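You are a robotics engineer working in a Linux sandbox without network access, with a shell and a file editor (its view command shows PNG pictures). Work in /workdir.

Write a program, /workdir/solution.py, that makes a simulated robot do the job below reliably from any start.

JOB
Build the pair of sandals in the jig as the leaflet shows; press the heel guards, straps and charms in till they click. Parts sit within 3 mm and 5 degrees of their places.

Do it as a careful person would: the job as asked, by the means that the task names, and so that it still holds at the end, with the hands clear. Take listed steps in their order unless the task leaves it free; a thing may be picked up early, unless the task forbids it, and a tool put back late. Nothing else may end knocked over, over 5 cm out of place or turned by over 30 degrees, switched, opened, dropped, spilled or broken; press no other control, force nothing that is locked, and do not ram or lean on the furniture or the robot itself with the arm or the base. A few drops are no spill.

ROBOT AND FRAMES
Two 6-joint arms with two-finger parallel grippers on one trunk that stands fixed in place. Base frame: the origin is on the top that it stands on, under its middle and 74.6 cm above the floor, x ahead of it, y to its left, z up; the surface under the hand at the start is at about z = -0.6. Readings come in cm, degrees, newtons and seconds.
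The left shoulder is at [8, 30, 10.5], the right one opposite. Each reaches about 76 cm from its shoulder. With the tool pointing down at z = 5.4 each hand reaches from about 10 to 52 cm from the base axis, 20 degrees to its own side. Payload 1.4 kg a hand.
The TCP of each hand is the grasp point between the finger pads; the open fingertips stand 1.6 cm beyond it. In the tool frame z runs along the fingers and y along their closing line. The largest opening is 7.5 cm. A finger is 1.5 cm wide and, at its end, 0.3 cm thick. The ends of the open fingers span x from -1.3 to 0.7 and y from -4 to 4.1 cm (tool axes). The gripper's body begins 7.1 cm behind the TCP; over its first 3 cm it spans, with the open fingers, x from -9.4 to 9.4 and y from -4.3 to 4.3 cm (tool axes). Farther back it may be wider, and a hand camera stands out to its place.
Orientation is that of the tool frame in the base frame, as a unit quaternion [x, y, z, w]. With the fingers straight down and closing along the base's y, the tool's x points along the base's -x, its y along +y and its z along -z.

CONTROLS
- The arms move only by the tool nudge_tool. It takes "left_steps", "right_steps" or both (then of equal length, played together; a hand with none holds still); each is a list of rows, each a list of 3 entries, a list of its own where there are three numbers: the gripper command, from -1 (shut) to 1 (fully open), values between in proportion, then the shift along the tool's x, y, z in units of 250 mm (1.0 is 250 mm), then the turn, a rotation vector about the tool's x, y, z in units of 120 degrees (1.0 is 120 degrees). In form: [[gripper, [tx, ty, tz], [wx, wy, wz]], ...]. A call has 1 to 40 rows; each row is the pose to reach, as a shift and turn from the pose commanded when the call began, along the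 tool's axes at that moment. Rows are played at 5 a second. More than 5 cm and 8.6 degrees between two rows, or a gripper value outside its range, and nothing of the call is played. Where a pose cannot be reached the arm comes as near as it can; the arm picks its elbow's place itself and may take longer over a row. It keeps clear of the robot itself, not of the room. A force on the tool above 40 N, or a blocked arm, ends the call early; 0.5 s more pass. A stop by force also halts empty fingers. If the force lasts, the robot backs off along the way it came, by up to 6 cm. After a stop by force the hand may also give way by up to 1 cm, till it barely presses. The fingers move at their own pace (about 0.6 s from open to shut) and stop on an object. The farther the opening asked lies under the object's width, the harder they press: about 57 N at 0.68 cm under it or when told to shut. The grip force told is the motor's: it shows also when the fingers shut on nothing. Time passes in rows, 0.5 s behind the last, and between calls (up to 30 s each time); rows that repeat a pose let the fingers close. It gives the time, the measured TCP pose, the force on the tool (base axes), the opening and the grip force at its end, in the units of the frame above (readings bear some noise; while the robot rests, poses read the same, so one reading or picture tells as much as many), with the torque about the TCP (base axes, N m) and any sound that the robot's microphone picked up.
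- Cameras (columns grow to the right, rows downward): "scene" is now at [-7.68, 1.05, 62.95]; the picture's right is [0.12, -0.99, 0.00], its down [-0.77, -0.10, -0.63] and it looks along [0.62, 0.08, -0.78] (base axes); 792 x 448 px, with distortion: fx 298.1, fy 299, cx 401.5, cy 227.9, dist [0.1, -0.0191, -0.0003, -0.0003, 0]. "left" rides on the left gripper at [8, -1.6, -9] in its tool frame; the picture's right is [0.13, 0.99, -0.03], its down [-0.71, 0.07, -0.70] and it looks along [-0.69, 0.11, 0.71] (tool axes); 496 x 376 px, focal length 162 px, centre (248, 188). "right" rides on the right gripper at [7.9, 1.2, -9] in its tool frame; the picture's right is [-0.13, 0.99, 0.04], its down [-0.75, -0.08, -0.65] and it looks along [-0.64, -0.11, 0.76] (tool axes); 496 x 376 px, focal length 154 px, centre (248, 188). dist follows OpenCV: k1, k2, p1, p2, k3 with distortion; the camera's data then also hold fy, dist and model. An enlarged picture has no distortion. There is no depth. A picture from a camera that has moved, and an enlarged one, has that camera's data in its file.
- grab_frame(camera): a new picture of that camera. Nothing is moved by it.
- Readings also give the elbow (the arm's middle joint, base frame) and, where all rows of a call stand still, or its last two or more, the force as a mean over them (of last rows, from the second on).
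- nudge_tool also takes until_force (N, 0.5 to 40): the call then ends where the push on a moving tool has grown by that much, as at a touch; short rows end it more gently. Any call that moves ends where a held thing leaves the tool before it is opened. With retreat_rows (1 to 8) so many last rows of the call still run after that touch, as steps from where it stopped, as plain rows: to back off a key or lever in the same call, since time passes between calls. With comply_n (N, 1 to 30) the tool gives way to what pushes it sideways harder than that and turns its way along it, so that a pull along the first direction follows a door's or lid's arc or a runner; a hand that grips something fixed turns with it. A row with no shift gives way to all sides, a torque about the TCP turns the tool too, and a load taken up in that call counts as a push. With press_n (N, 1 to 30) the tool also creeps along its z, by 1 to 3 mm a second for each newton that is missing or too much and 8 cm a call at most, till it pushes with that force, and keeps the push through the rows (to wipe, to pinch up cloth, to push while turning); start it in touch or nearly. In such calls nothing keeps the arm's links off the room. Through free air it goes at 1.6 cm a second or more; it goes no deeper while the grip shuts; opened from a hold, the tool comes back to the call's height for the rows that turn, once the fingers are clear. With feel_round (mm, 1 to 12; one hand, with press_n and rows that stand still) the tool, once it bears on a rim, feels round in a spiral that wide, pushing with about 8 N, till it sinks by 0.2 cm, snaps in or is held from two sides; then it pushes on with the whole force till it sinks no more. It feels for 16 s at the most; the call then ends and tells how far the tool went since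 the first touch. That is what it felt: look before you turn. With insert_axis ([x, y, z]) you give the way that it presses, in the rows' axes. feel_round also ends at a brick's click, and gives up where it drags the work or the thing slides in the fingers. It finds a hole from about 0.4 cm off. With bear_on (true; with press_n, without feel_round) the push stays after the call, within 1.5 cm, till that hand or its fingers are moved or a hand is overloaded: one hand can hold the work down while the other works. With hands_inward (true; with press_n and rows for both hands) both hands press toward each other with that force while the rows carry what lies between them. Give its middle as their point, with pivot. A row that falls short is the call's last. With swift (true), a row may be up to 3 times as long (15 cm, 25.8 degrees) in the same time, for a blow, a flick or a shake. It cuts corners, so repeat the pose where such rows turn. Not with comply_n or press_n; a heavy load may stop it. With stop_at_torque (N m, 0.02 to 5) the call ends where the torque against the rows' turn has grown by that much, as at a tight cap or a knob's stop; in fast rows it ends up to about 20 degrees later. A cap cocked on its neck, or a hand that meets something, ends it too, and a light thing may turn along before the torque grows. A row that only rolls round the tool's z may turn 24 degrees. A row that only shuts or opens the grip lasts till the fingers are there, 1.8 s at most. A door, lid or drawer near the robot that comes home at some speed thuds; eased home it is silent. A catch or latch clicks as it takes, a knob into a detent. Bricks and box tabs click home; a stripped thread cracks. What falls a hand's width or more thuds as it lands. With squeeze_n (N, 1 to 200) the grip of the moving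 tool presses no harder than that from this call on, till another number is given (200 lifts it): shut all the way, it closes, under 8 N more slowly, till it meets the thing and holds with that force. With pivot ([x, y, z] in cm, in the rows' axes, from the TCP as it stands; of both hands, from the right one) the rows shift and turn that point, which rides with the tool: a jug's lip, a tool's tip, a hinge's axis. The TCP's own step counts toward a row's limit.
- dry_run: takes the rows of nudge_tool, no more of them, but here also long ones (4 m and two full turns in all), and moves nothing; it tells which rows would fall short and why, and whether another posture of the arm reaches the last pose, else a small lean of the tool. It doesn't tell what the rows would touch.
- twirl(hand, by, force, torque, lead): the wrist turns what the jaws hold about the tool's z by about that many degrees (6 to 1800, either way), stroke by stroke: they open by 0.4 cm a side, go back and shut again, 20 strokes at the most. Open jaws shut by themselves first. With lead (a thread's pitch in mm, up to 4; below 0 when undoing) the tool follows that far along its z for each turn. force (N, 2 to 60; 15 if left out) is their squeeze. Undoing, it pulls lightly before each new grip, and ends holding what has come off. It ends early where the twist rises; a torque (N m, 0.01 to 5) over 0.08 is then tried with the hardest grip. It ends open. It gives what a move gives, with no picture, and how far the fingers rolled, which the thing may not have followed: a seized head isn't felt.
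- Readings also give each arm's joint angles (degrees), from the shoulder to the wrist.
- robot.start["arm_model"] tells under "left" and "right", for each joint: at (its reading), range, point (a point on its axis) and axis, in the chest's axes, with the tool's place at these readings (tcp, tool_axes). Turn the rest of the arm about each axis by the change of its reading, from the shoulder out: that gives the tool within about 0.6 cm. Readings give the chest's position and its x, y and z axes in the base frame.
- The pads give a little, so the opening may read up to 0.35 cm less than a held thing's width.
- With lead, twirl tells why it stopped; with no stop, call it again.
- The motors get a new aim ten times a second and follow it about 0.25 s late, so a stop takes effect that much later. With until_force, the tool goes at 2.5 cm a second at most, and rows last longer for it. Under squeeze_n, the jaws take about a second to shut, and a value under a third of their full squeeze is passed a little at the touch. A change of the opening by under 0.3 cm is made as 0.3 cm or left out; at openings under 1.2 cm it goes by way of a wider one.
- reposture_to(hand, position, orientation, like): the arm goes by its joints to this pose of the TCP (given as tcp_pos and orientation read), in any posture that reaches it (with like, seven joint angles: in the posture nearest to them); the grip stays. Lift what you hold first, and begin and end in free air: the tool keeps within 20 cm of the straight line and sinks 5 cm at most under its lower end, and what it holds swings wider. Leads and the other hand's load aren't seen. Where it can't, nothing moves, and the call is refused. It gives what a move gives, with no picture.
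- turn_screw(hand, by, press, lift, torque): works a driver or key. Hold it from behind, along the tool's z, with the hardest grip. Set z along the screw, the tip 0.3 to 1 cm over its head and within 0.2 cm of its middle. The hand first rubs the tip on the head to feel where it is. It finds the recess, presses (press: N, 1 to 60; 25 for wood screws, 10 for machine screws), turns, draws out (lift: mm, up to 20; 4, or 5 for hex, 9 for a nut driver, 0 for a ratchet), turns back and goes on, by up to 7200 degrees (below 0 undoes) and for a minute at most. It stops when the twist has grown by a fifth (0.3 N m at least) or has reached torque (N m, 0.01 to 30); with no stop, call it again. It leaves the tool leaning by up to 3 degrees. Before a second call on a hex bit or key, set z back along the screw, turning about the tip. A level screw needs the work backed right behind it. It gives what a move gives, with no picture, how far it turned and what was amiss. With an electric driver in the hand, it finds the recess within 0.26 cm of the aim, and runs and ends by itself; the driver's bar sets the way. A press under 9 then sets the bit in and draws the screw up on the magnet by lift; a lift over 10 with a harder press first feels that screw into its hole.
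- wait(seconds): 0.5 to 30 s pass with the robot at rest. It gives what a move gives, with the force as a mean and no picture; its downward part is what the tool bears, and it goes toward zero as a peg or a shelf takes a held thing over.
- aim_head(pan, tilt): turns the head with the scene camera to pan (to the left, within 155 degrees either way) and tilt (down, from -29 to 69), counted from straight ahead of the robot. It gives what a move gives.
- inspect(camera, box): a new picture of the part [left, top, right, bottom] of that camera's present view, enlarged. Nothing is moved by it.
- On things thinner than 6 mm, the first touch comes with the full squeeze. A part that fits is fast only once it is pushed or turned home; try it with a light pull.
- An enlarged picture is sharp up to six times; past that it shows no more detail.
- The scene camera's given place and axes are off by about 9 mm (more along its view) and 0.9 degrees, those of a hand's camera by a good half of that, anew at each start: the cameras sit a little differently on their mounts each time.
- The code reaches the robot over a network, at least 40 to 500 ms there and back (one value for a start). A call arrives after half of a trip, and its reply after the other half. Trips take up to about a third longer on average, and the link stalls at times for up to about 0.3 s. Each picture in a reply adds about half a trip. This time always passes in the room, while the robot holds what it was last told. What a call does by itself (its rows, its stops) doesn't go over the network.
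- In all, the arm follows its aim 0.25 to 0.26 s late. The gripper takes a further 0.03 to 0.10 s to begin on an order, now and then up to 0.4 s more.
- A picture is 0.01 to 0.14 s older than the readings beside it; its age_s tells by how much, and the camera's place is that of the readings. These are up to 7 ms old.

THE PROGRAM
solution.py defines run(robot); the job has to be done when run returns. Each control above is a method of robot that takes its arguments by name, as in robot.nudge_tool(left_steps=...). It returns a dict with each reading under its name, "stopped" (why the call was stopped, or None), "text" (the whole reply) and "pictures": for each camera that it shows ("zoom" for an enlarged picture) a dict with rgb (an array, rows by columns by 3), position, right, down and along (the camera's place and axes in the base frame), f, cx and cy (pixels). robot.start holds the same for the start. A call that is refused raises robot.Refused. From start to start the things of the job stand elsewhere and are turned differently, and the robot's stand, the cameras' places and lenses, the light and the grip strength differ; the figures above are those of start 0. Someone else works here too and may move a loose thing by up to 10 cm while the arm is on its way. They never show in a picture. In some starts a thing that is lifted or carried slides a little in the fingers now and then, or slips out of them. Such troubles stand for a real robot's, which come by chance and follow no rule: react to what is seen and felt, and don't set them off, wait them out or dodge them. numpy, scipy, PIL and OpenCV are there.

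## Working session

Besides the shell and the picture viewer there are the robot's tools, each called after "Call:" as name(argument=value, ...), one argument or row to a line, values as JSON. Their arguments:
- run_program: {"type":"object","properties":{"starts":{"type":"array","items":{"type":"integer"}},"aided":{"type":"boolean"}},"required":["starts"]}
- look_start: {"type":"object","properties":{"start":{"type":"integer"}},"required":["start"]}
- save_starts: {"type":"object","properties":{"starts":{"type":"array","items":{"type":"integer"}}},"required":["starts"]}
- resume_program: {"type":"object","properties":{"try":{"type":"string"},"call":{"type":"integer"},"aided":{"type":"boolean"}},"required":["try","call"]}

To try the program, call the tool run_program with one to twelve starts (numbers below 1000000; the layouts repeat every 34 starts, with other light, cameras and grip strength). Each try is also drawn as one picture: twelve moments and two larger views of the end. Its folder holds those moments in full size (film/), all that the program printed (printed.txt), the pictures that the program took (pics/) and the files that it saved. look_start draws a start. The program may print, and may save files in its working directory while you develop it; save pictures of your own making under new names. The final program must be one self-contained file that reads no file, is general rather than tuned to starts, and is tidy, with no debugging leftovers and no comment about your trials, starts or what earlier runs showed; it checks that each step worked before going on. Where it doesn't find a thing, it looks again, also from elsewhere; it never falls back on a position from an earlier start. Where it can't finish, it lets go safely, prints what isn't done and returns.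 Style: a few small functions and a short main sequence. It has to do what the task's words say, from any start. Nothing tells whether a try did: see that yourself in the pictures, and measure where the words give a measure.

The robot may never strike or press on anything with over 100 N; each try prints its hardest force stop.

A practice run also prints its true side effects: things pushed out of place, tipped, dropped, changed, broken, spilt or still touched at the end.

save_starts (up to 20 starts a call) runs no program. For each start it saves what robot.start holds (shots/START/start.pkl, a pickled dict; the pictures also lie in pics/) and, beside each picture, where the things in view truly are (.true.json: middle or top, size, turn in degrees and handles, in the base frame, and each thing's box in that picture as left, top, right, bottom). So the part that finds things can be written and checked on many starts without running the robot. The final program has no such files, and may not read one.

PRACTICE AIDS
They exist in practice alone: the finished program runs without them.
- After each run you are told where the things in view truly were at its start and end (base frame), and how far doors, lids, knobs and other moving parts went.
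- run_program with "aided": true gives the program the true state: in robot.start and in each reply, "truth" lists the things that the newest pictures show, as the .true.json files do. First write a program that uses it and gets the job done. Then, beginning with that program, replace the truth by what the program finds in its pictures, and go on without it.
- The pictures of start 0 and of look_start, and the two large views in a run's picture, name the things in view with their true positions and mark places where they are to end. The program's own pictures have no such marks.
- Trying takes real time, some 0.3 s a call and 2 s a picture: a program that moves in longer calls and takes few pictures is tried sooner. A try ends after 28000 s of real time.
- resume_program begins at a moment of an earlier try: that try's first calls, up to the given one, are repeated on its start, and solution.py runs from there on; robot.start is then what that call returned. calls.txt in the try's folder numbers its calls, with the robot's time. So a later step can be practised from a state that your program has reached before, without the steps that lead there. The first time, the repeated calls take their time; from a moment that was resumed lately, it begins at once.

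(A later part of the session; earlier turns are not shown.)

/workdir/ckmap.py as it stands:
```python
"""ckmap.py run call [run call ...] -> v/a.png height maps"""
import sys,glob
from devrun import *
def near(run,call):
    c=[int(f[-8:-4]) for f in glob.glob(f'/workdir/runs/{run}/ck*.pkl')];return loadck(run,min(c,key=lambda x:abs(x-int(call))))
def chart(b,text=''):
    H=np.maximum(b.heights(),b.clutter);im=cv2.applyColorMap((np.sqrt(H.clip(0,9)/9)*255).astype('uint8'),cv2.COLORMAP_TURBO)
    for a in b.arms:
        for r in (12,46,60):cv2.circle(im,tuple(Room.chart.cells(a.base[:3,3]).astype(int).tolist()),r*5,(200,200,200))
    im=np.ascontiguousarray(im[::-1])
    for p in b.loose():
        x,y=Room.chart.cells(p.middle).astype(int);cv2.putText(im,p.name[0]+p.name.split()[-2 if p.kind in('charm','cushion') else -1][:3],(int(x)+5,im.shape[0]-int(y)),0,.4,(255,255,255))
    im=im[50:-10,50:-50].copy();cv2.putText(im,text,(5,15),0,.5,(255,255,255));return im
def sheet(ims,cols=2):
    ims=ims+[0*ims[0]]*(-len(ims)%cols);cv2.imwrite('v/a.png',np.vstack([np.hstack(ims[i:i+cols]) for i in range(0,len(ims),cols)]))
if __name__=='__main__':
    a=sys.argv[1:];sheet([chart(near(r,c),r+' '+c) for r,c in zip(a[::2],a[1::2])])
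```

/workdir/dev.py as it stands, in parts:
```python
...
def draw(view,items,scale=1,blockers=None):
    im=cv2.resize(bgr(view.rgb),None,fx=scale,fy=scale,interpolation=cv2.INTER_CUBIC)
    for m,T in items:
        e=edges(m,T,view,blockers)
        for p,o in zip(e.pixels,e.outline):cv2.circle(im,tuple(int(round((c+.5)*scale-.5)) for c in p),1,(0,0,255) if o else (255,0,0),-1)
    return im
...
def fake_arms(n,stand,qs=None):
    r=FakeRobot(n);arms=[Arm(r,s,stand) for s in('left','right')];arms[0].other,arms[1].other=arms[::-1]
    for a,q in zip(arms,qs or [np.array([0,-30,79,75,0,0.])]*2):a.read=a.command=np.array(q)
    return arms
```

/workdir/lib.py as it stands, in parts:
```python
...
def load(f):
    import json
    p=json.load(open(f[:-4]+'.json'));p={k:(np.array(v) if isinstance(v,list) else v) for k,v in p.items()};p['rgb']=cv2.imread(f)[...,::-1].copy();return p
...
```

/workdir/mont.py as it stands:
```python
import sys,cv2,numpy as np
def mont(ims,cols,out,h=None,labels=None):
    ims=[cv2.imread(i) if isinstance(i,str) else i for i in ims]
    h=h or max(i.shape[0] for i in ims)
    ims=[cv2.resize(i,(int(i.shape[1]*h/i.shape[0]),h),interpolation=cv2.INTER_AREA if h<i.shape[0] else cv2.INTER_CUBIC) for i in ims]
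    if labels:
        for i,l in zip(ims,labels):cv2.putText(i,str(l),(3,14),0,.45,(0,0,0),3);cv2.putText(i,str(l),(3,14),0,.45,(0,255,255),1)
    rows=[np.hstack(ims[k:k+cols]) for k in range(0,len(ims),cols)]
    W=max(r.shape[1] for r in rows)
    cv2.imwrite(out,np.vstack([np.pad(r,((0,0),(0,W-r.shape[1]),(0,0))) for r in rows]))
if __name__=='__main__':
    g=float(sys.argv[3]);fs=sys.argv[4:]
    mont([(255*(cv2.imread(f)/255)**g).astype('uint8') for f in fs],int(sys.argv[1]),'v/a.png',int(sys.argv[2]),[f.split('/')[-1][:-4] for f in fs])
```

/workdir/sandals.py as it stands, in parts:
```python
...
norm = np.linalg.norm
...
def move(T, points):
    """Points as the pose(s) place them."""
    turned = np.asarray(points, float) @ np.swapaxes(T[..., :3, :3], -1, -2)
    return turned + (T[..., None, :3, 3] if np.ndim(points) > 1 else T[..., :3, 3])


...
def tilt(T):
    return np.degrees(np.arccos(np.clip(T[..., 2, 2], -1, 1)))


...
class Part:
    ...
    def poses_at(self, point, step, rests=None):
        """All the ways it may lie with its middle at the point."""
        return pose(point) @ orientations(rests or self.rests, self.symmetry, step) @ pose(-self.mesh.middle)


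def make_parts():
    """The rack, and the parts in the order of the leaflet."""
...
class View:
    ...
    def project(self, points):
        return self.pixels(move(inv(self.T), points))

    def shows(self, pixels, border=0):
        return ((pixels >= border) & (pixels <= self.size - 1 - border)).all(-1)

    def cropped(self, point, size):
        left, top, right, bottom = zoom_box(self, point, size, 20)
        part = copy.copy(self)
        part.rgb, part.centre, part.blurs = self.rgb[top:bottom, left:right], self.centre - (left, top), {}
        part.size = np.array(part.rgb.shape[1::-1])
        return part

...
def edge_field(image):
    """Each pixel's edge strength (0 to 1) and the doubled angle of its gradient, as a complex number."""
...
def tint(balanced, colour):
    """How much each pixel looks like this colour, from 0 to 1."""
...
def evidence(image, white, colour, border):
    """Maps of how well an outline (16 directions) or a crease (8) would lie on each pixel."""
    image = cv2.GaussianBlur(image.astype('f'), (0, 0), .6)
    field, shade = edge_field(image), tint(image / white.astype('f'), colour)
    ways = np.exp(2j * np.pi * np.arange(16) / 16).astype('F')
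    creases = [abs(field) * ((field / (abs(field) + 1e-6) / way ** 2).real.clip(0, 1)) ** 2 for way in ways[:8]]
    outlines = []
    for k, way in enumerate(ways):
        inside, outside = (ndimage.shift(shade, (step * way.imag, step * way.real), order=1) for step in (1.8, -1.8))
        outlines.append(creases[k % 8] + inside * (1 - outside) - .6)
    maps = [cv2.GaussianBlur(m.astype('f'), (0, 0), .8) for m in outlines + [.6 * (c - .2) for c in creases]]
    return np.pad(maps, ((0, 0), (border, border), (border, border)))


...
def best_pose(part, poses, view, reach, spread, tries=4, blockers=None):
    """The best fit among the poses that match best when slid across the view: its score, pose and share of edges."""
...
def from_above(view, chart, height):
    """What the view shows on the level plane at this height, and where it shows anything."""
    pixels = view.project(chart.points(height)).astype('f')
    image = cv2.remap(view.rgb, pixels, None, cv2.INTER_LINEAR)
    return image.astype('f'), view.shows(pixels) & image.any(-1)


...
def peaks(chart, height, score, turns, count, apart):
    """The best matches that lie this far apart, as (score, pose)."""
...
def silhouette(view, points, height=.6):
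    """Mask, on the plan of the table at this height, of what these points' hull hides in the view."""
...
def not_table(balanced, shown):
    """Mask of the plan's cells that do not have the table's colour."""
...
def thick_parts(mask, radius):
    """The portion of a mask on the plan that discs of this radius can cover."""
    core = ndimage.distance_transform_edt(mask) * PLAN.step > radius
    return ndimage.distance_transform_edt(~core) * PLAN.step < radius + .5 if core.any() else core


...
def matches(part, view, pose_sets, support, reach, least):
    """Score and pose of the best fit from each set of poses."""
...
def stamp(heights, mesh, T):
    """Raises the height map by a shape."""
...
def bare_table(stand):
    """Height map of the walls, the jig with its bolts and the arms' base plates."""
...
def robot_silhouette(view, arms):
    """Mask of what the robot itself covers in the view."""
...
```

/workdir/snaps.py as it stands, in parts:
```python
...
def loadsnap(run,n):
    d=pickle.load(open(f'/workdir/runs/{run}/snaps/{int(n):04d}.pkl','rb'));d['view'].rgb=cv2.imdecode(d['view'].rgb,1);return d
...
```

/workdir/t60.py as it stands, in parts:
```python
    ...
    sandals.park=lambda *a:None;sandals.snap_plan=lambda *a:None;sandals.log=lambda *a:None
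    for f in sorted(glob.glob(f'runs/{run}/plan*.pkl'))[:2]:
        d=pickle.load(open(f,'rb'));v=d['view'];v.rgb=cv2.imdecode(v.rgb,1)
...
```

View /workdir/runs/050_start177/film.png

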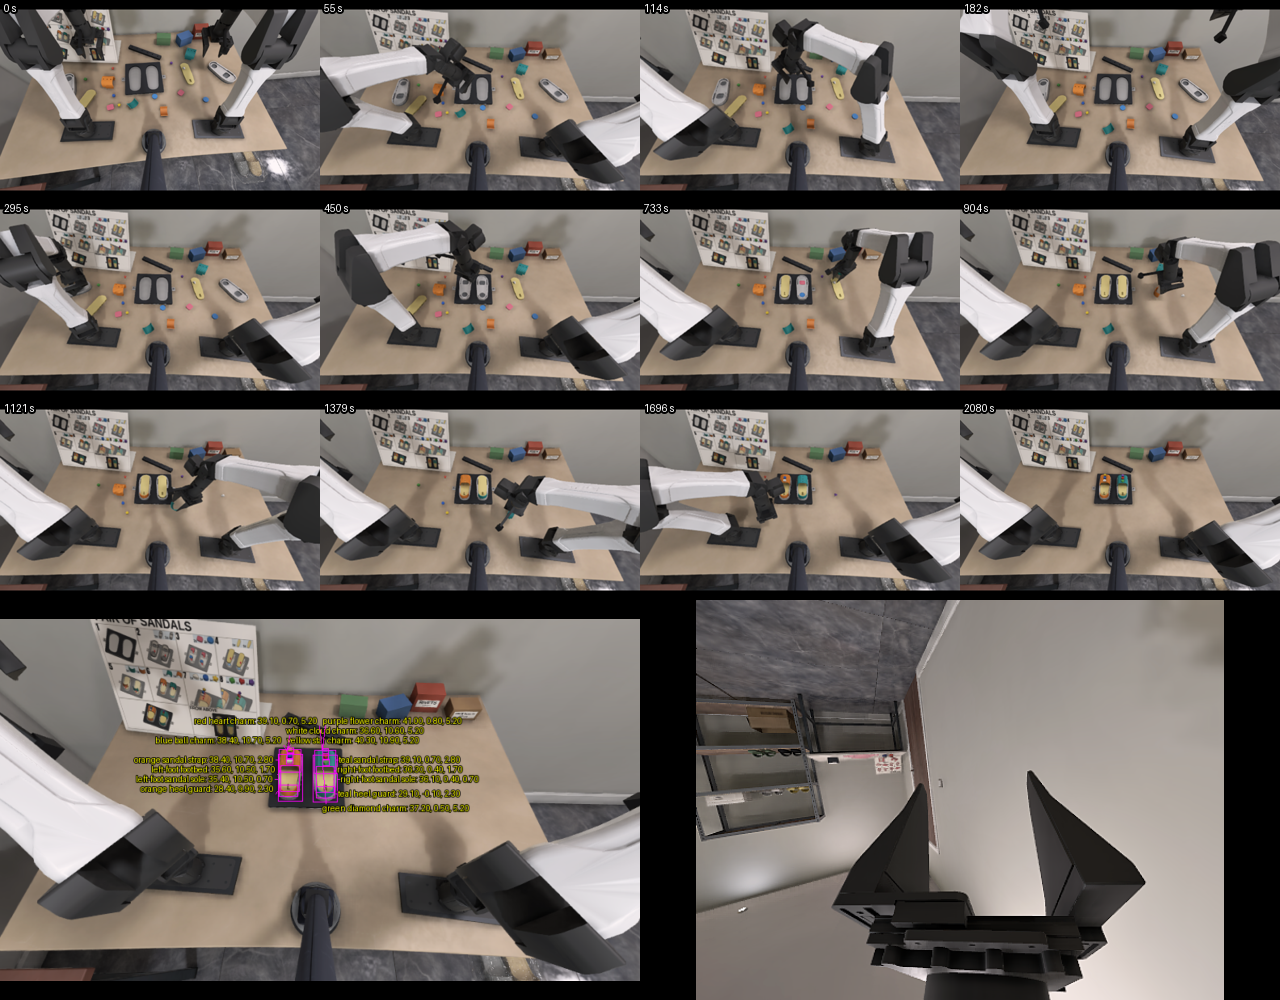

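```bash
cd /workdir && export OPENBLAS_NUM_THREADS=1; grep "cloud" runs/050_start175/log.txt | head -24 | cut -c1-140; ls runs/050_start175/plan*png; python3 mont.py 2 500 1 runs/050_start175/plan00*.png
```

```text
26 10s options white cloud charm [[]]
100 152s options white cloud charm [[]]
102 164s == white cloud charm real 165 cpu 24
104 168s  recognise white cloud charm -> white cloud charm 0.32 [ -1.95  -0.09   2.75 148.47   2.6  -24.73] tilt 35.04 low 2.88 
104 168s  recognise white cloud charm -> white cloud charm 0.29 [ -1.26   0.48   3.13  19.82  49.83 154.19] tilt 142.24 low 2.8 SLANT
106 175s  recognise white cloud charm -> white cloud charm 0.22 [  0.96   2.66  -0.55  34.01 133.12  44.38] tilt 50.24 low -0.34 
106 175s  recognise white cloud charm -> white cloud charm 0.22 [  0.96   2.66  -0.55  34.01 133.12  44.38] tilt 50.24 low -0.34 SLANT
109 185s  recognise white cloud charm -> white cloud charm 0.42 [  0.4    4.05  -1.55 127.5   -2.2  -34.76] tilt 56.4 low -1.39 
109 185s  recognise white cloud charm -> white cloud charm 0.42 [  0.4    4.05  -1.55 127.5   -2.2  -34.76] tilt 56.4 low -1.39 SLANT
109 185s TROUBLE white cloud charm the white cloud charm is not where it was seen
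111 192s options white cloud charm [[]]
111 192s  look_over [0. 0. 0.] ['white cloud charm']
113 198s options white cloud charm [[]]
113 198s  look_over [-62.12 -14.02  -0.05] ['white cloud charm']
116 207s options white cloud charm [[]]
116 207s  look_over [ 16.43 -29.17  -0.12] ['white cloud charm']
137 214s options white cloud charm [[]]
160 230s options white cloud charm [[]]
164 247s options white cloud charm [[]]
164 247s  look_over [9. 0. 0.] ['white cloud charm']
166 251s options white cloud charm [[]]
166 251s  look_over [0. 9. 0.] ['white cloud charm']
168 255s options white cloud charm [[]]
168 255s  look_over [-9.  0.  0.] ['white cloud charm']
runs/050_start175/plan0026.png
runs/050_start175/plan0100.png
runs/050_start175/plan0137.png
runs/050_start175/plan0160.png
runs/050_start175/plan0258.png
runs/050_start175/plan0281.png
runs/050_start175/plan0372.png
runs/050_start175/plan0395.png
```

View /workdir/v/a.png

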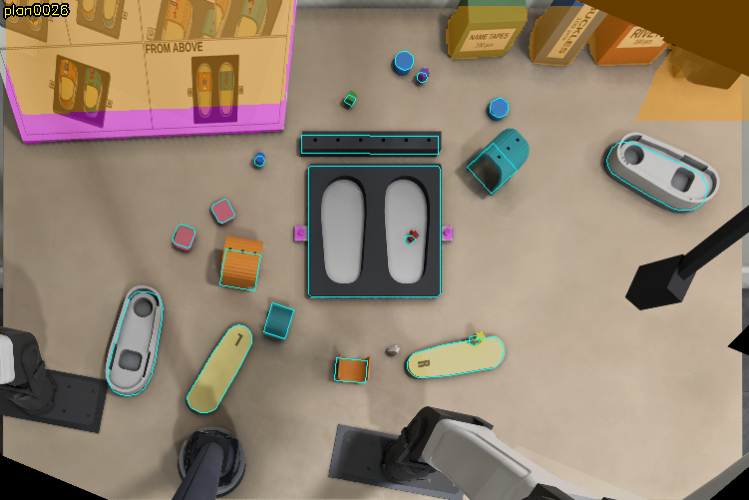

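```bash
cd /workdir && export OPENBLAS_NUM_THREADS=1; cat snaps.py | head -40; cat dev.py | head -40; grep -n "look_over" runs/050_start175/log.txt | head -32 | cut -c1-60 | tr '\n' ';'
```

```text
from dev import *
import sys
def loadsnap(run,n):
    d=pickle.load(open(f'/workdir/runs/{run}/snaps/{int(n):04d}.pkl','rb'));d['view'].rgb=cv2.imdecode(d['view'].rgb,1);return d
rack,parts=make_parts();P={p.name:p for p in [rack,parts[0].host]+parts}
if __name__=='__main__':
    fs=[];run=None
    import os;args=[]
    for a in sys.argv[2:]:
        if 'start' in a:run=a;continue
        lo,hi=int(a.split('-')[0]),int(a.split('-')[-1]);args+=[(run,n) for n in range(lo,hi+1) if os.path.exists(f'runs/{run}/snaps/{n:04d}.pkl')]
    for run,a in args:
        d=loadsnap(run,a);s=600/d['view'].rgb.shape[1]
        f=f'v/s_{run[-7:]}_{a}.png';cv2.imwrite(f,draw(d['view'],[(P[d['name']].mesh.squashed(*d['squash']) if d.get('squash') else P[d['name']].mesh,d['T'])],s,d['blockers']));fs.append(f)
    import subprocess;subprocess.run(['python3','mont.py',sys.argv[1],os.environ.get('H','220'),'1',*fs])
from sandals import *
import pickle,glob,time
from mont import mont
np.set_printoptions(precision=2,suppress=True,linewidth=170)
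def show(im,f='v/a.png',g=.75):cv2.imwrite(f,(255*(np.clip(im,0,255)/255)**g).astype('uint8')[...,::-1])
def bgr(im,g=.75):return np.ascontiguousarray((255*(np.clip(im,0,255)/255)**g).astype('uint8')[...,::-1])
def draw(view,items,scale=1,blockers=None):
    im=cv2.resize(bgr(view.rgb),None,fx=scale,fy=scale,interpolation=cv2.INTER_CUBIC)
    for m,T in items:
        e=edges(m,T,view,blockers)
        for p,o in zip(e.pixels,e.outline):cv2.circle(im,tuple(int(round((c+.5)*scale-.5)) for c in p),1,(0,0,255) if o else (255,0,0),-1)
    return im
def unpack(p):
    if p['rgb'].ndim<3:p['rgb']=cv2.imdecode(p['rgb'],1)
    return p
def load(run):
    out=[];f=open(run+'/kept.pkl','rb')
    while 1:
        try:out.append(pickle.load(f))
        except EOFError:return out
SURVEYS=sorted(glob.glob('runs/018_start*'),key=lambda r:int(r.split('start')[1]))
def survey_of(run):
    D=load(run);w=[d for d in D if d['tag']=='whole'][0]
    pic=stitch([unpack(d['pictures']['zoom']) for d in D if d['tag']=='tile'])
    v=View(pic,w['T'],w['white']);G=v.T@inv(camera_pose(w['pictures']['scene']))
    return v,w,G
def handview(d):return View(unpack(d['pictures']['zoom']),d['T'],d['white'])
class FakeRobot:
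    Refused=ValueError
    def __init__(s,n):s.start=pickle.load(open(f'/workdir/shots/{n}/start.pkl','rb'))
    def reposture_to(s,**k):return s.start
def fake_arms(n,stand,qs=None):
    r=FakeRobot(n);arms=[Arm(r,s,stand) for s in('left','right')];arms[0].other,arms[1].other=arms[::-1]
    for a,q in zip(arms,qs or [np.array([0,-30,79,75,0,0.])]*2):a.read=a.command=np.array(q)
    return arms
50:111 192s  look_over [0. 0. 0.] ['white cloud charm'];52:113 198s  look_over [-62.12 -14.02  -0.05] ['white cloud ;54:116 207s  look_over [ 16.43 -29.17  -0.12] ['white cloud ;58:164 247s  look_over [9. 0. 0.] ['white cloud charm'];60:166 251s  look_over [0. 9. 0.] ['white cloud charm'];62:168 255s  look_over [-9.  0.  0.] ['white cloud charm'];64:170 258s  look_over [-0. -9.  0.] ['white cloud charm'];66:172 262s  look_over [ 30.56 -29.86  -0.1 ] ['white cloud ;68:174 266s  look_over [ 12.88 -26.45  -0.09] ['white cloud ;70:176 270s  look_over [ -4.79 -23.04  -0.07] ['white cloud ;72:178 273s  look_over [-22.47 -19.63  -0.05] ['white cloud ;74:181 283s  look_over [-40.14 -16.22  -0.04] ['white cloud ;76:183 286s  look_over [-57.82 -12.82  -0.02] ['white cloud ;78:186 293s  look_over [ 33.96 -12.18   0.15] ['white cloud ;80:188 295s  look_over [16.29 -8.78  0.16] ['white cloud cha;82:190 299s  look_over [-1.38 -5.37  0.18] ['white cloud cha;84:192 302s  look_over [-19.06  -1.96   0.2 ] ['white cloud ;86:195 311s  look_over [-36.73   1.45   0.21] ['white cloud ;88:197 315s  look_over [-54.41   4.86   0.23] ['white cloud ;90:200 322s  look_over [37.37  5.49  0.4 ] ['white cloud cha;92:202 324s  look_over [19.7   8.9   0.42] ['white cloud cha;94:204 328s  look_over [ 2.02 12.31  0.43] ['white cloud cha;96:206 332s  look_over [-15.65  15.71   0.45] ['white cloud ;98:209 342s  look_over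 [-33.33  19.12   0.47] ['white cloud ;100:211 344s  look_over [-51.    22.53   0.48] ['white cloud;102:214 353s  look_over [ 27.15 -47.53  -0.36] ['white cloud;104:217 362s  look_over [ -8.2  -40.71  -0.32] ['white cloud;106:219 366s  look_over [-25.87 -37.3   -0.31] ['white cloud;109:223 380s  look_over [39.48  5.37  0.  ] ['white cloud ch;118:232 405s  look_over [0. 0. 0.] ['white cloud charm'];120:234 411s  look_over [-62.12 -14.02  -0.05] ['white cloud;122:237 420s  look_over [ 16.43 -29.17  -0.12] ['white cloud;
```

```bash
cd /workdir && export OPENBLAS_NUM_THREADS=1; ls shots/5/pics; head -c 600 shots/5/pics/000_scene.true.json; echo; ls runs/0[45]*/plan*.pkl | wc -l; cat > t61.py <<'EOF'
from ckmap import *
import json,sandals
def truth(n,name):
    for c in('scene','left','right'):
        t=json.load(open(f'shots/{n%34}/pics/000_{c}.true.json'))
        t=t if isinstance(t,list) else t.get('things',t)
        for o in t:
            if name in o['name']:return np.array(o['middle'])
def plan(f):
    d=pickle.load(open(f,'rb'));v=d['view'];v.rgb=cv2.imdecode(v.rgb,1);return d,v
if __name__=='__main__':
  ims=[]
  for r in sorted(glob.glob('runs/0[45]*')):
    fs=sorted(glob.glob(r+'/plan*.pkl'))
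    if not fs:continue
    n=int(r.split('start')[1]);p=truth(n,'cloud')
    if p is None:continue
    d,v=plan(fs[0]);p=move(plan(fs[:2][-1])[0]['stand'],p);T=d['T'].get('white cloud charm')
    ok='none' if T is None else 'ok' if norm(T[:2,3]-p[:2])<3 else 'false'
    im=cv2.resize(np.clip(v.cropped(p,9).rgb/v.white*170,0,255).astype('uint8')[...,::-1],(150,150),interpolation=cv2.INTER_CUBIC);cv2.putText(im,f'{n} {ok}',(2,12),0,.45,(0,0,255));ims.append(im)
  sheet(ims,9)
EOF
python3 t61.py
```

```text
000_left.json
000_left.png
000_left.true.json
000_right.json
000_right.png
000_right.true.json
000_scene.json
000_scene.png
000_scene.true.json
{"time_s": 0.0, "things": [{"name": "left-foot sandal sole", "centre": [16.7, 15.5, 0.9], "size": [7.0, 17.0, 2.1], "yaw": 87.0, "tilt": 0, "foot_top_z": [-0.1, 2.0], "box": [237, 306, 289, 412]}, {"name": "round heel cushion", "centre": [64.6, -34.7, 0.3], "size": [3.0, 3.0, 0.8], "yaw": 146.0, "tilt": 0, "foot_top_z": [-0.1, 0.7], "box": [424, 120, 432, 129]}, {"name": "square toe cushion", "centre": [40.1, 5.8, 0.3], "size": [3.4, 3.0, 0.8], "yaw": -141.0, "tilt": 0, "foot_top_z": [-0.1, 0.7], "box": [289, 227, 308, 243]}, {"name": "left-foot footbed", "centre": [15.1, 1.3, 0.3], "size": [4
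429Traceback (most recent call last):
  File "/workdir/t61.py", line 16, in <module>
    n=int(r.split('start')[1]);p=truth(n,'cloud')
                                 ~~~~~^^^^^^^^^^^
  File "/workdir/t61.py", line 8, in truth
    if name in o['name']:return np.array(o['middle'])
                                         ~^^^^^^^^^^
KeyError: 'middle'
```

View /workdir/v/a.png

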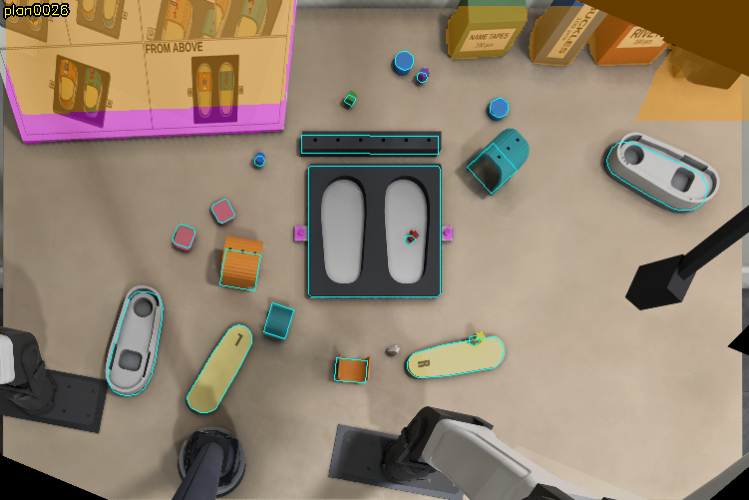

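```bash
cd /workdir && export OPENBLAS_NUM_THREADS=1; sed -i "s/o\['middle'\]/o['centre']/" t61.py; python3 t61.py
```

```text
(no output)
```

View /workdir/v/a.png

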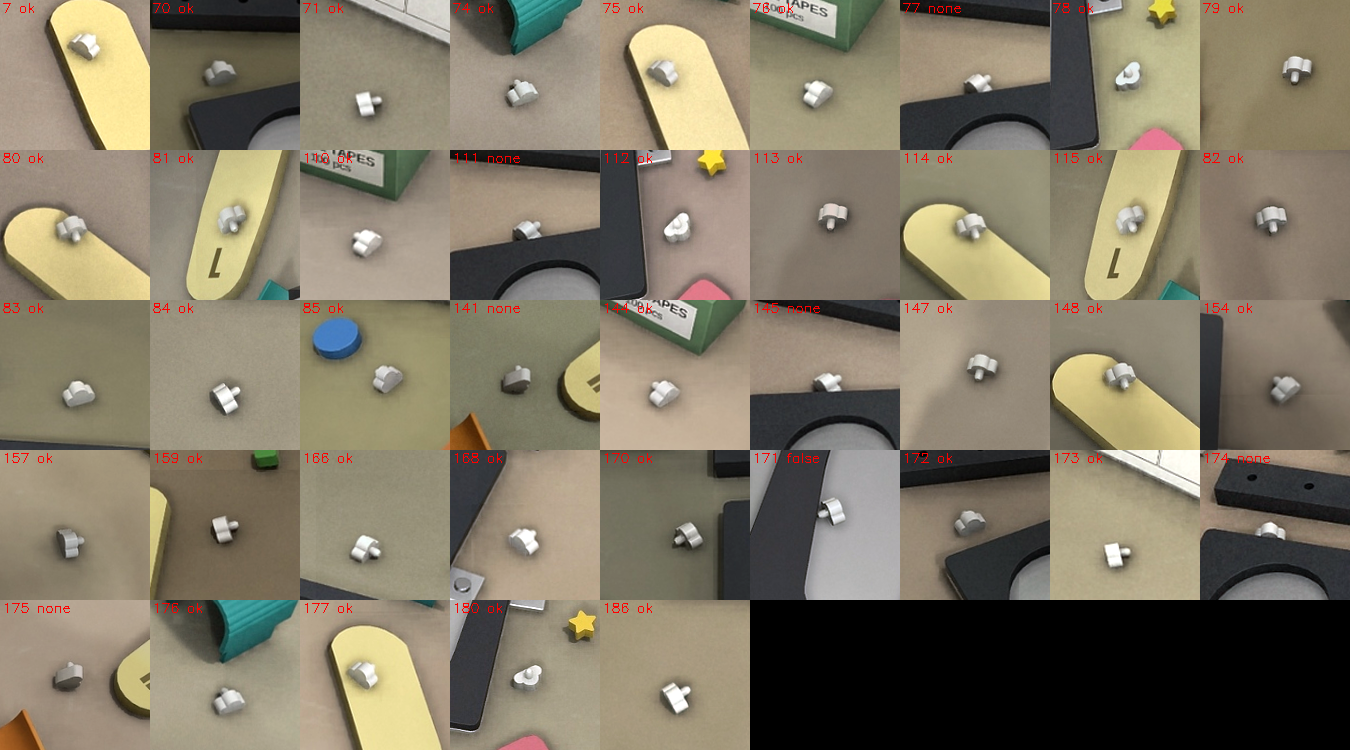

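```bash
cd /workdir && export OPENBLAS_NUM_THREADS=1; sed -n 1,94p src/3_*.py; grep -n "class View" -A42 src/1_*.py src/3_*.py | grep -v '^--' | head -5
```

```text
# ------------------------------------------------------------------ fitting shapes to pictures

def camera_pose(picture):
    u, _, v = np.linalg.svd(np.array([picture['right'], picture['down'], picture['along']], float).T)
    return pose(picture['position'], u @ v)


class View:
    """A picture with the pose of its camera, and how light grey looks to that camera."""

    def __init__(self, picture, T, white=np.full(3, 150.)):
        self.rgb, self.T, self.white, self.blurs = picture['rgb'], T, white, {}
        self.focal = np.array([picture['f'], picture.get('fy') or picture['f']])
        self.centre = np.array([picture['cx'], picture['cy']]) - .5
        self.lens = np.zeros(2) if picture.get('dist') is None else picture['dist'][:2]
        self.size = np.array(self.rgb.shape[1::-1])

    def pixels(self, seen):
        """Pixels of points that are given in the camera's frame."""
        ray = seen[..., :2] / np.maximum(seen[..., 2:], 1e-3)
        if any(self.lens):
            r2 = np.minimum((ray * ray).sum(-1, keepdims=True), 3)
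            ray = ray * (1 + self.lens[0] * r2 + self.lens[1] * r2 * r2)
        return ray * self.focal + self.centre

    def project(self, points):
        return self.pixels(move(inv(self.T), points))

    def shows(self, pixels, border=0):
        return ((pixels >= border) & (pixels <= self.size - 1 - border)).all(-1)

    def cropped(self, point, size):
        left, top, right, bottom = zoom_box(self, point, size, 20)
        part = copy.copy(self)
        part.rgb, part.centre, part.blurs = self.rgb[top:bottom, left:right], self.centre - (left, top), {}
        part.size = np.array(part.rgb.shape[1::-1])
        return part

    def blurred(self, scale):
        if scale not in self.blurs:
            self.blurs[scale] = cv2.GaussianBlur(self.rgb.astype('f'), (0, 0), .7 * scale)
        return self.blurs[scale]


def zoom_box(view, point, size, least):
    """The pixels that hold the ball of this size around the point."""
    seen = move(inv(view.T), point)
    half = np.maximum(least, view.focal[0] * size / 2 * np.hypot(seen[:2], seen[2]) / max(seen[2], 3) ** 2)
    half = np.minimum(half, view.size / 2)
    middle = np.clip(view.project(point), half, view.size - half)
    return np.r_[middle - half, middle + half].round().astype(int).tolist()


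def hidden(points, triangles):
    """Which points lie behind the back faces among the triangles, seen from the origin."""
    volume = np.linalg.det(triangles)
    triangles, volume = triangles[volume > 1e-9], volume[volume > 1e-9].astype('f')
    a, b, c = (points.astype('f') @ np.cross(triangles[:, i - 1], triangles[:, i]).T.astype('f') for i in range(3))
    nearer = (1 - .04 / norm(points, axis=1)).astype('f')[:, None]
    return ((a >= 0) & (b >= 0) & (c >= 0) & ((a + b + c) * nearer > volume)).any(1)


Edges = namedtuple('Edges', 'index pixels normals outline weight')


def edges(mesh, T, view, blockers=None):
    """The edge samples in sight; on the outline, their normals point outward."""
    C = inv(view.T) @ T
    sight = unit(inv(C)[:3, 3] - mesh.points)
    front1, front2 = (mesh.face1 * sight).sum(1), (mesh.face2 * sight).sum(1)
    outline = (front1 * front2 < 0) & mesh.convex
    crease = mesh.sharp & (front1 > .05) & (front2 > .05)
    seen = move(C, mesh.points)
    pixels = view.pixels(seen)
    i = np.flatnonzero((outline | crease) & (mesh.weight > 0) & (seen[:, 2] > 2) & view.shows(pixels, 3))
    triangles = move(C, mesh.tri)
    if blockers is not None:
        triangles = np.r_[triangles, move(inv(view.T), blockers)]
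    i = i[~hidden(seen[i], triangles)]
    along = view.pixels(seen[i] + .01 * mesh.along[i] @ C[:3, :3].T) - pixels[i]
    length = np.minimum(1, 100 * norm(along, axis=1) * seen[i, 2] / view.focal[0])
    normals = unit(along)[:, ::-1] * (-1, 1) * np.where(front1[i] > 0, 1, -1)[:, None]
    return Edges(i, pixels[i], normals, outline[i], length * mesh.weight[i])


def scan(view, found, scale):
    """Offsets (pixels) and strengths of the picture's edges across each sample."""
    steps = np.arange(-9, 10) * scale
    across, along = found.normals[:, None, None], found.normals[:, None, None, ::-1] * (1, -1)
    grid = found.pixels[:, None, None] + across * steps[:, None, None] + along * scale * np.linspace([-3], [3], 5)
    colours = cv2.remap(view.blurred(scale), grid.astype('f').reshape(len(grid), -1, 2), None, cv2.INTER_LINEAR,
                        borderMode=cv2.BORDER_REPLICATE).reshape(len(grid), -1, 5, 3).mean(2)
src/3_vision.py:10:class View:
src/3_vision.py-11-    """A picture with the pose of its camera, and how light grey looks to that camera."""
src/3_vision.py-12-
src/3_vision.py-13-    def __init__(self, picture, T, white=np.full(3, 150.)):
src/3_vision.py-14-        self.rgb, self.T, self.white, self.blurs = picture['rgb'], T, white, {}
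```

```bash
cd /workdir && export OPENBLAS_NUM_THREADS=1; cat > t62.py <<'EOF'
from t61 import *
import inspect
sandals.log=lambda *a:None
src=inspect.getsource(evidence)
def variant(w):exec(src.replace("inside * (1 - outside) - .6","np.maximum(inside * (1 - outside), %g * creases[k %% 8]) - .6"%w),sandals.__dict__)
for r in sorted(glob.glob('runs/0[45]*')):
    fs=sorted(glob.glob(r+'/plan*.pkl'));n=int(r.split('start')[1])
    if n not in (77,85,141,145,148,154,157,170,171,174,175,177,180):continue
    p=truth(n,'cloud');d,v=plan(fs[0]);p=move(plan(fs[:2][-1])[0]['stand'],p)
    rack,parts=make_parts();jig=parts[0].host;cloud=parts[12]
    for t in [rack]+parts:t.T=d['T'].get(t.name)
    known=[t for t in [jig,rack]+parts if t.T is not None and t is not cloud]
    arms=fake_arms(n%34,d['stand'],d['q']);covered=robot_silhouette(v,arms);heights=bare_table(d['stand'])
    image, shown = from_above(v, PLAN, .6);balanced=image/v.white.astype('f')
    shapes=[silhouette(v,move(t.T,t.mesh.hull)) for t in known]
    for t in known:stamp(heights,t.mesh,t.T)
    cl=ndimage.binary_fill_holes(not_table(balanced,shown)&~covered&~np.any(shapes,0))
    allowed=shown&~thick_parts(cl,2.4)&~np.any([s&(t.colour=='white') for t,s in zip(known,shapes)],0)&~covered
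    shade, sigma = tint(balanced, 'white'), cloud.mesh.size / 5 / PLAN.step
    field = edge_field(150 * cv2.GaussianBlur(balanced, (0, 0), .6)) * allowed
    busy = ndimage.gaussian_filter(abs(field), sigma) - abs(ndimage.gaussian_filter(field, sigma))
    out=[]
    for w,floor in((0,0),(.6,.4)):
        variant(w)
        like=3*busy*cv2.GaussianBlur(np.maximum(shade,floor*~np.any(shapes,0)).astype('f')*allowed,(0,0),sigma/2)
        spots=peaks(PLAN,.6,like,0*like,10,cloud.mesh.size/2)
        res=[(norm(T[:2,3]-p[:2])<2,k,round(float(s),2),[round(float(x),2) for x,_ in matches(cloud,v,[cloud.poses_at(T[:3,3],8+30/cloud.mesh.size)],heights,.3*cloud.mesh.size,0)]) for k,(s,T) in enumerate(spots)]
        out.append(([x[1:] for x in res if x[0]][:2],max([x[3] for x in res if not x[0]])))
    print(n,*out,flush=True)
EOF
python3 t62.py
```

```text
Traceback (most recent call last):
  File "/workdir/t62.py", line 13, in <module>
    arms=fake_arms(n%34,d['stand'],d['q']);covered=robot_silhouette(v,arms);heights=bare_table(d['stand'])
         ^^^^^^^^^
NameError: name 'fake_arms' is not defined. Did you mean: 'make_parts'?
```

```bash
cd /workdir && export OPENBLAS_NUM_THREADS=1; sed -i '1a from dev import fake_arms' t62.py; python3 t62.py
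```

```text
77 ([(1, 1.96, [0.32])], [0.27]) ([(1, 1.98, [0.31])], [0.34])
85 ([(1, 1.88, [0.67]), (3, 1.66, [0.66])], [0.16]) ([(1, 1.89, [0.68]), (3, 1.76, [0.66])], [0.15])
141 ([(5, 1.73, [0.35])], [0.31]) ([(4, 1.82, [0.39]), (8, 0.97, [0.38])], [0.39])
145 ([(1, 2.0, [0.28])], [0.38]) ([(1, 2.01, [0.29])], [0.4])
148 ([(1, 2.06, [0.51])], [0.31]) ([(1, 2.06, [0.53])], [0.33])
154 ([(0, 2.14, [0.61])], [0.2]) ([(0, 2.15, [0.61])], [0.2])
157 ([(0, 2.01, [0.58])], [0.35]) ([(0, 2.06, [0.62])], [0.37])
170 ([(2, 1.94, [0.6]), (5, 1.44, [0.6])], [0.24]) ([(0, 2.07, [0.61]), (4, 1.84, [0.62])], [0.24])
171 ([(0, 1.99, [0.41])], [0.43]) ([(0, 1.99, [0.48])], [0.49])
174 ([(2, 1.78, [0.36])], [0.13]) ([(1, 1.85, [0.36])], [0.19])
175 ([(6, 1.28, [0.33])], [0.27]) ([(6, 1.35, [0.37])], [0.39])
177 ([(2, 1.8, [0.52])], [0.42]) ([(2, 1.8, [0.59])], [0.35])
180 ([(1, 1.9, [0.57])], [0.33]) ([(1, 1.9, [0.57])], [0.38])
```

```bash
cd /workdir && export OPENBLAS_NUM_THREADS=1; cat > t63.py <<'EOF'
from t61 import *
from snaps import loadsnap,P
from dev import draw
import inspect
src=inspect.getsource(evidence)
def variant(w):exec(src.replace("inside * (1 - outside) - .6","np.maximum(inside * (1 - outside), %g * creases[k %% 8]) - .6"%w),sandals.__dict__)
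c=P['white cloud charm'];ims=[]
for run in('050_start175','049_start141'):
  p=np.array([3.2,-19.1,.6]);k=0
  for f in sorted(glob.glob(f'runs/{run}/snaps/*')):
    d=loadsnap(run,f[-8:-4]);v=d['view']
    if v.shows(v.project(p),25) and norm(v.T[:3,3]-p)<26 and k<6:
        k+=1;v=v.cropped(p,6);out=[]
        for w in(0,.6):
            variant(w);res=[best_pose(c,c.poses_at(p,12,[r]),v,1.5,(1,1,1,8,8,15),3) for r in c.rests];s,T,sh=max(res,key=lambda x:x[0]);out+=[s,sh,tilt(T)]
        print(run,f[-8:-4],v.size,np.round(out,2));ims.append(cv2.resize(draw(v,[(c.mesh,T)],220/v.size[0]),(220,220)))
sheet(ims,6)
EOF
python3 t63.py
```

```text
050_start175 0174 [105 107] [ 0.47  0.71 91.28  0.55  0.71 91.28]
050_start175 0176 [89 84] [ 0.34  0.51 33.81  0.37  0.51 84.87]
050_start175 0295 [106 107] [ 0.49  0.73 91.96  0.56  0.73 91.98]
050_start175 0297 [90 84] [ 0.37  0.55 32.19  0.39  0.55 32.19]
050_start175 0409 [106 107] [ 0.46  0.69 91.85  0.52  0.7  91.84]
050_start175 0411 [89 84] [ 0.34  0.51 34.98  0.37  0.51 86.59]
049_start141 0117 [80 90] [ 0.42  0.52 86.84  0.46  0.65 84.18]
049_start141 0127 [80 90] [ 0.59  0.67 93.01  0.61  0.67 93.01]
049_start141 0210 [93 98] [ 0.43  0.72 92.08  0.52  0.72 92.08]
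049_start141 0212 [90 87] [ 0.36  0.59 87.38  0.41  0.59 87.38]
049_start141 0240 [79 89] [ 0.44  0.55 87.67  0.48  0.55 87.71]
049_start141 0323 [93 99] [ 0.43  0.74 92.02  0.54  0.74 92.02]
```

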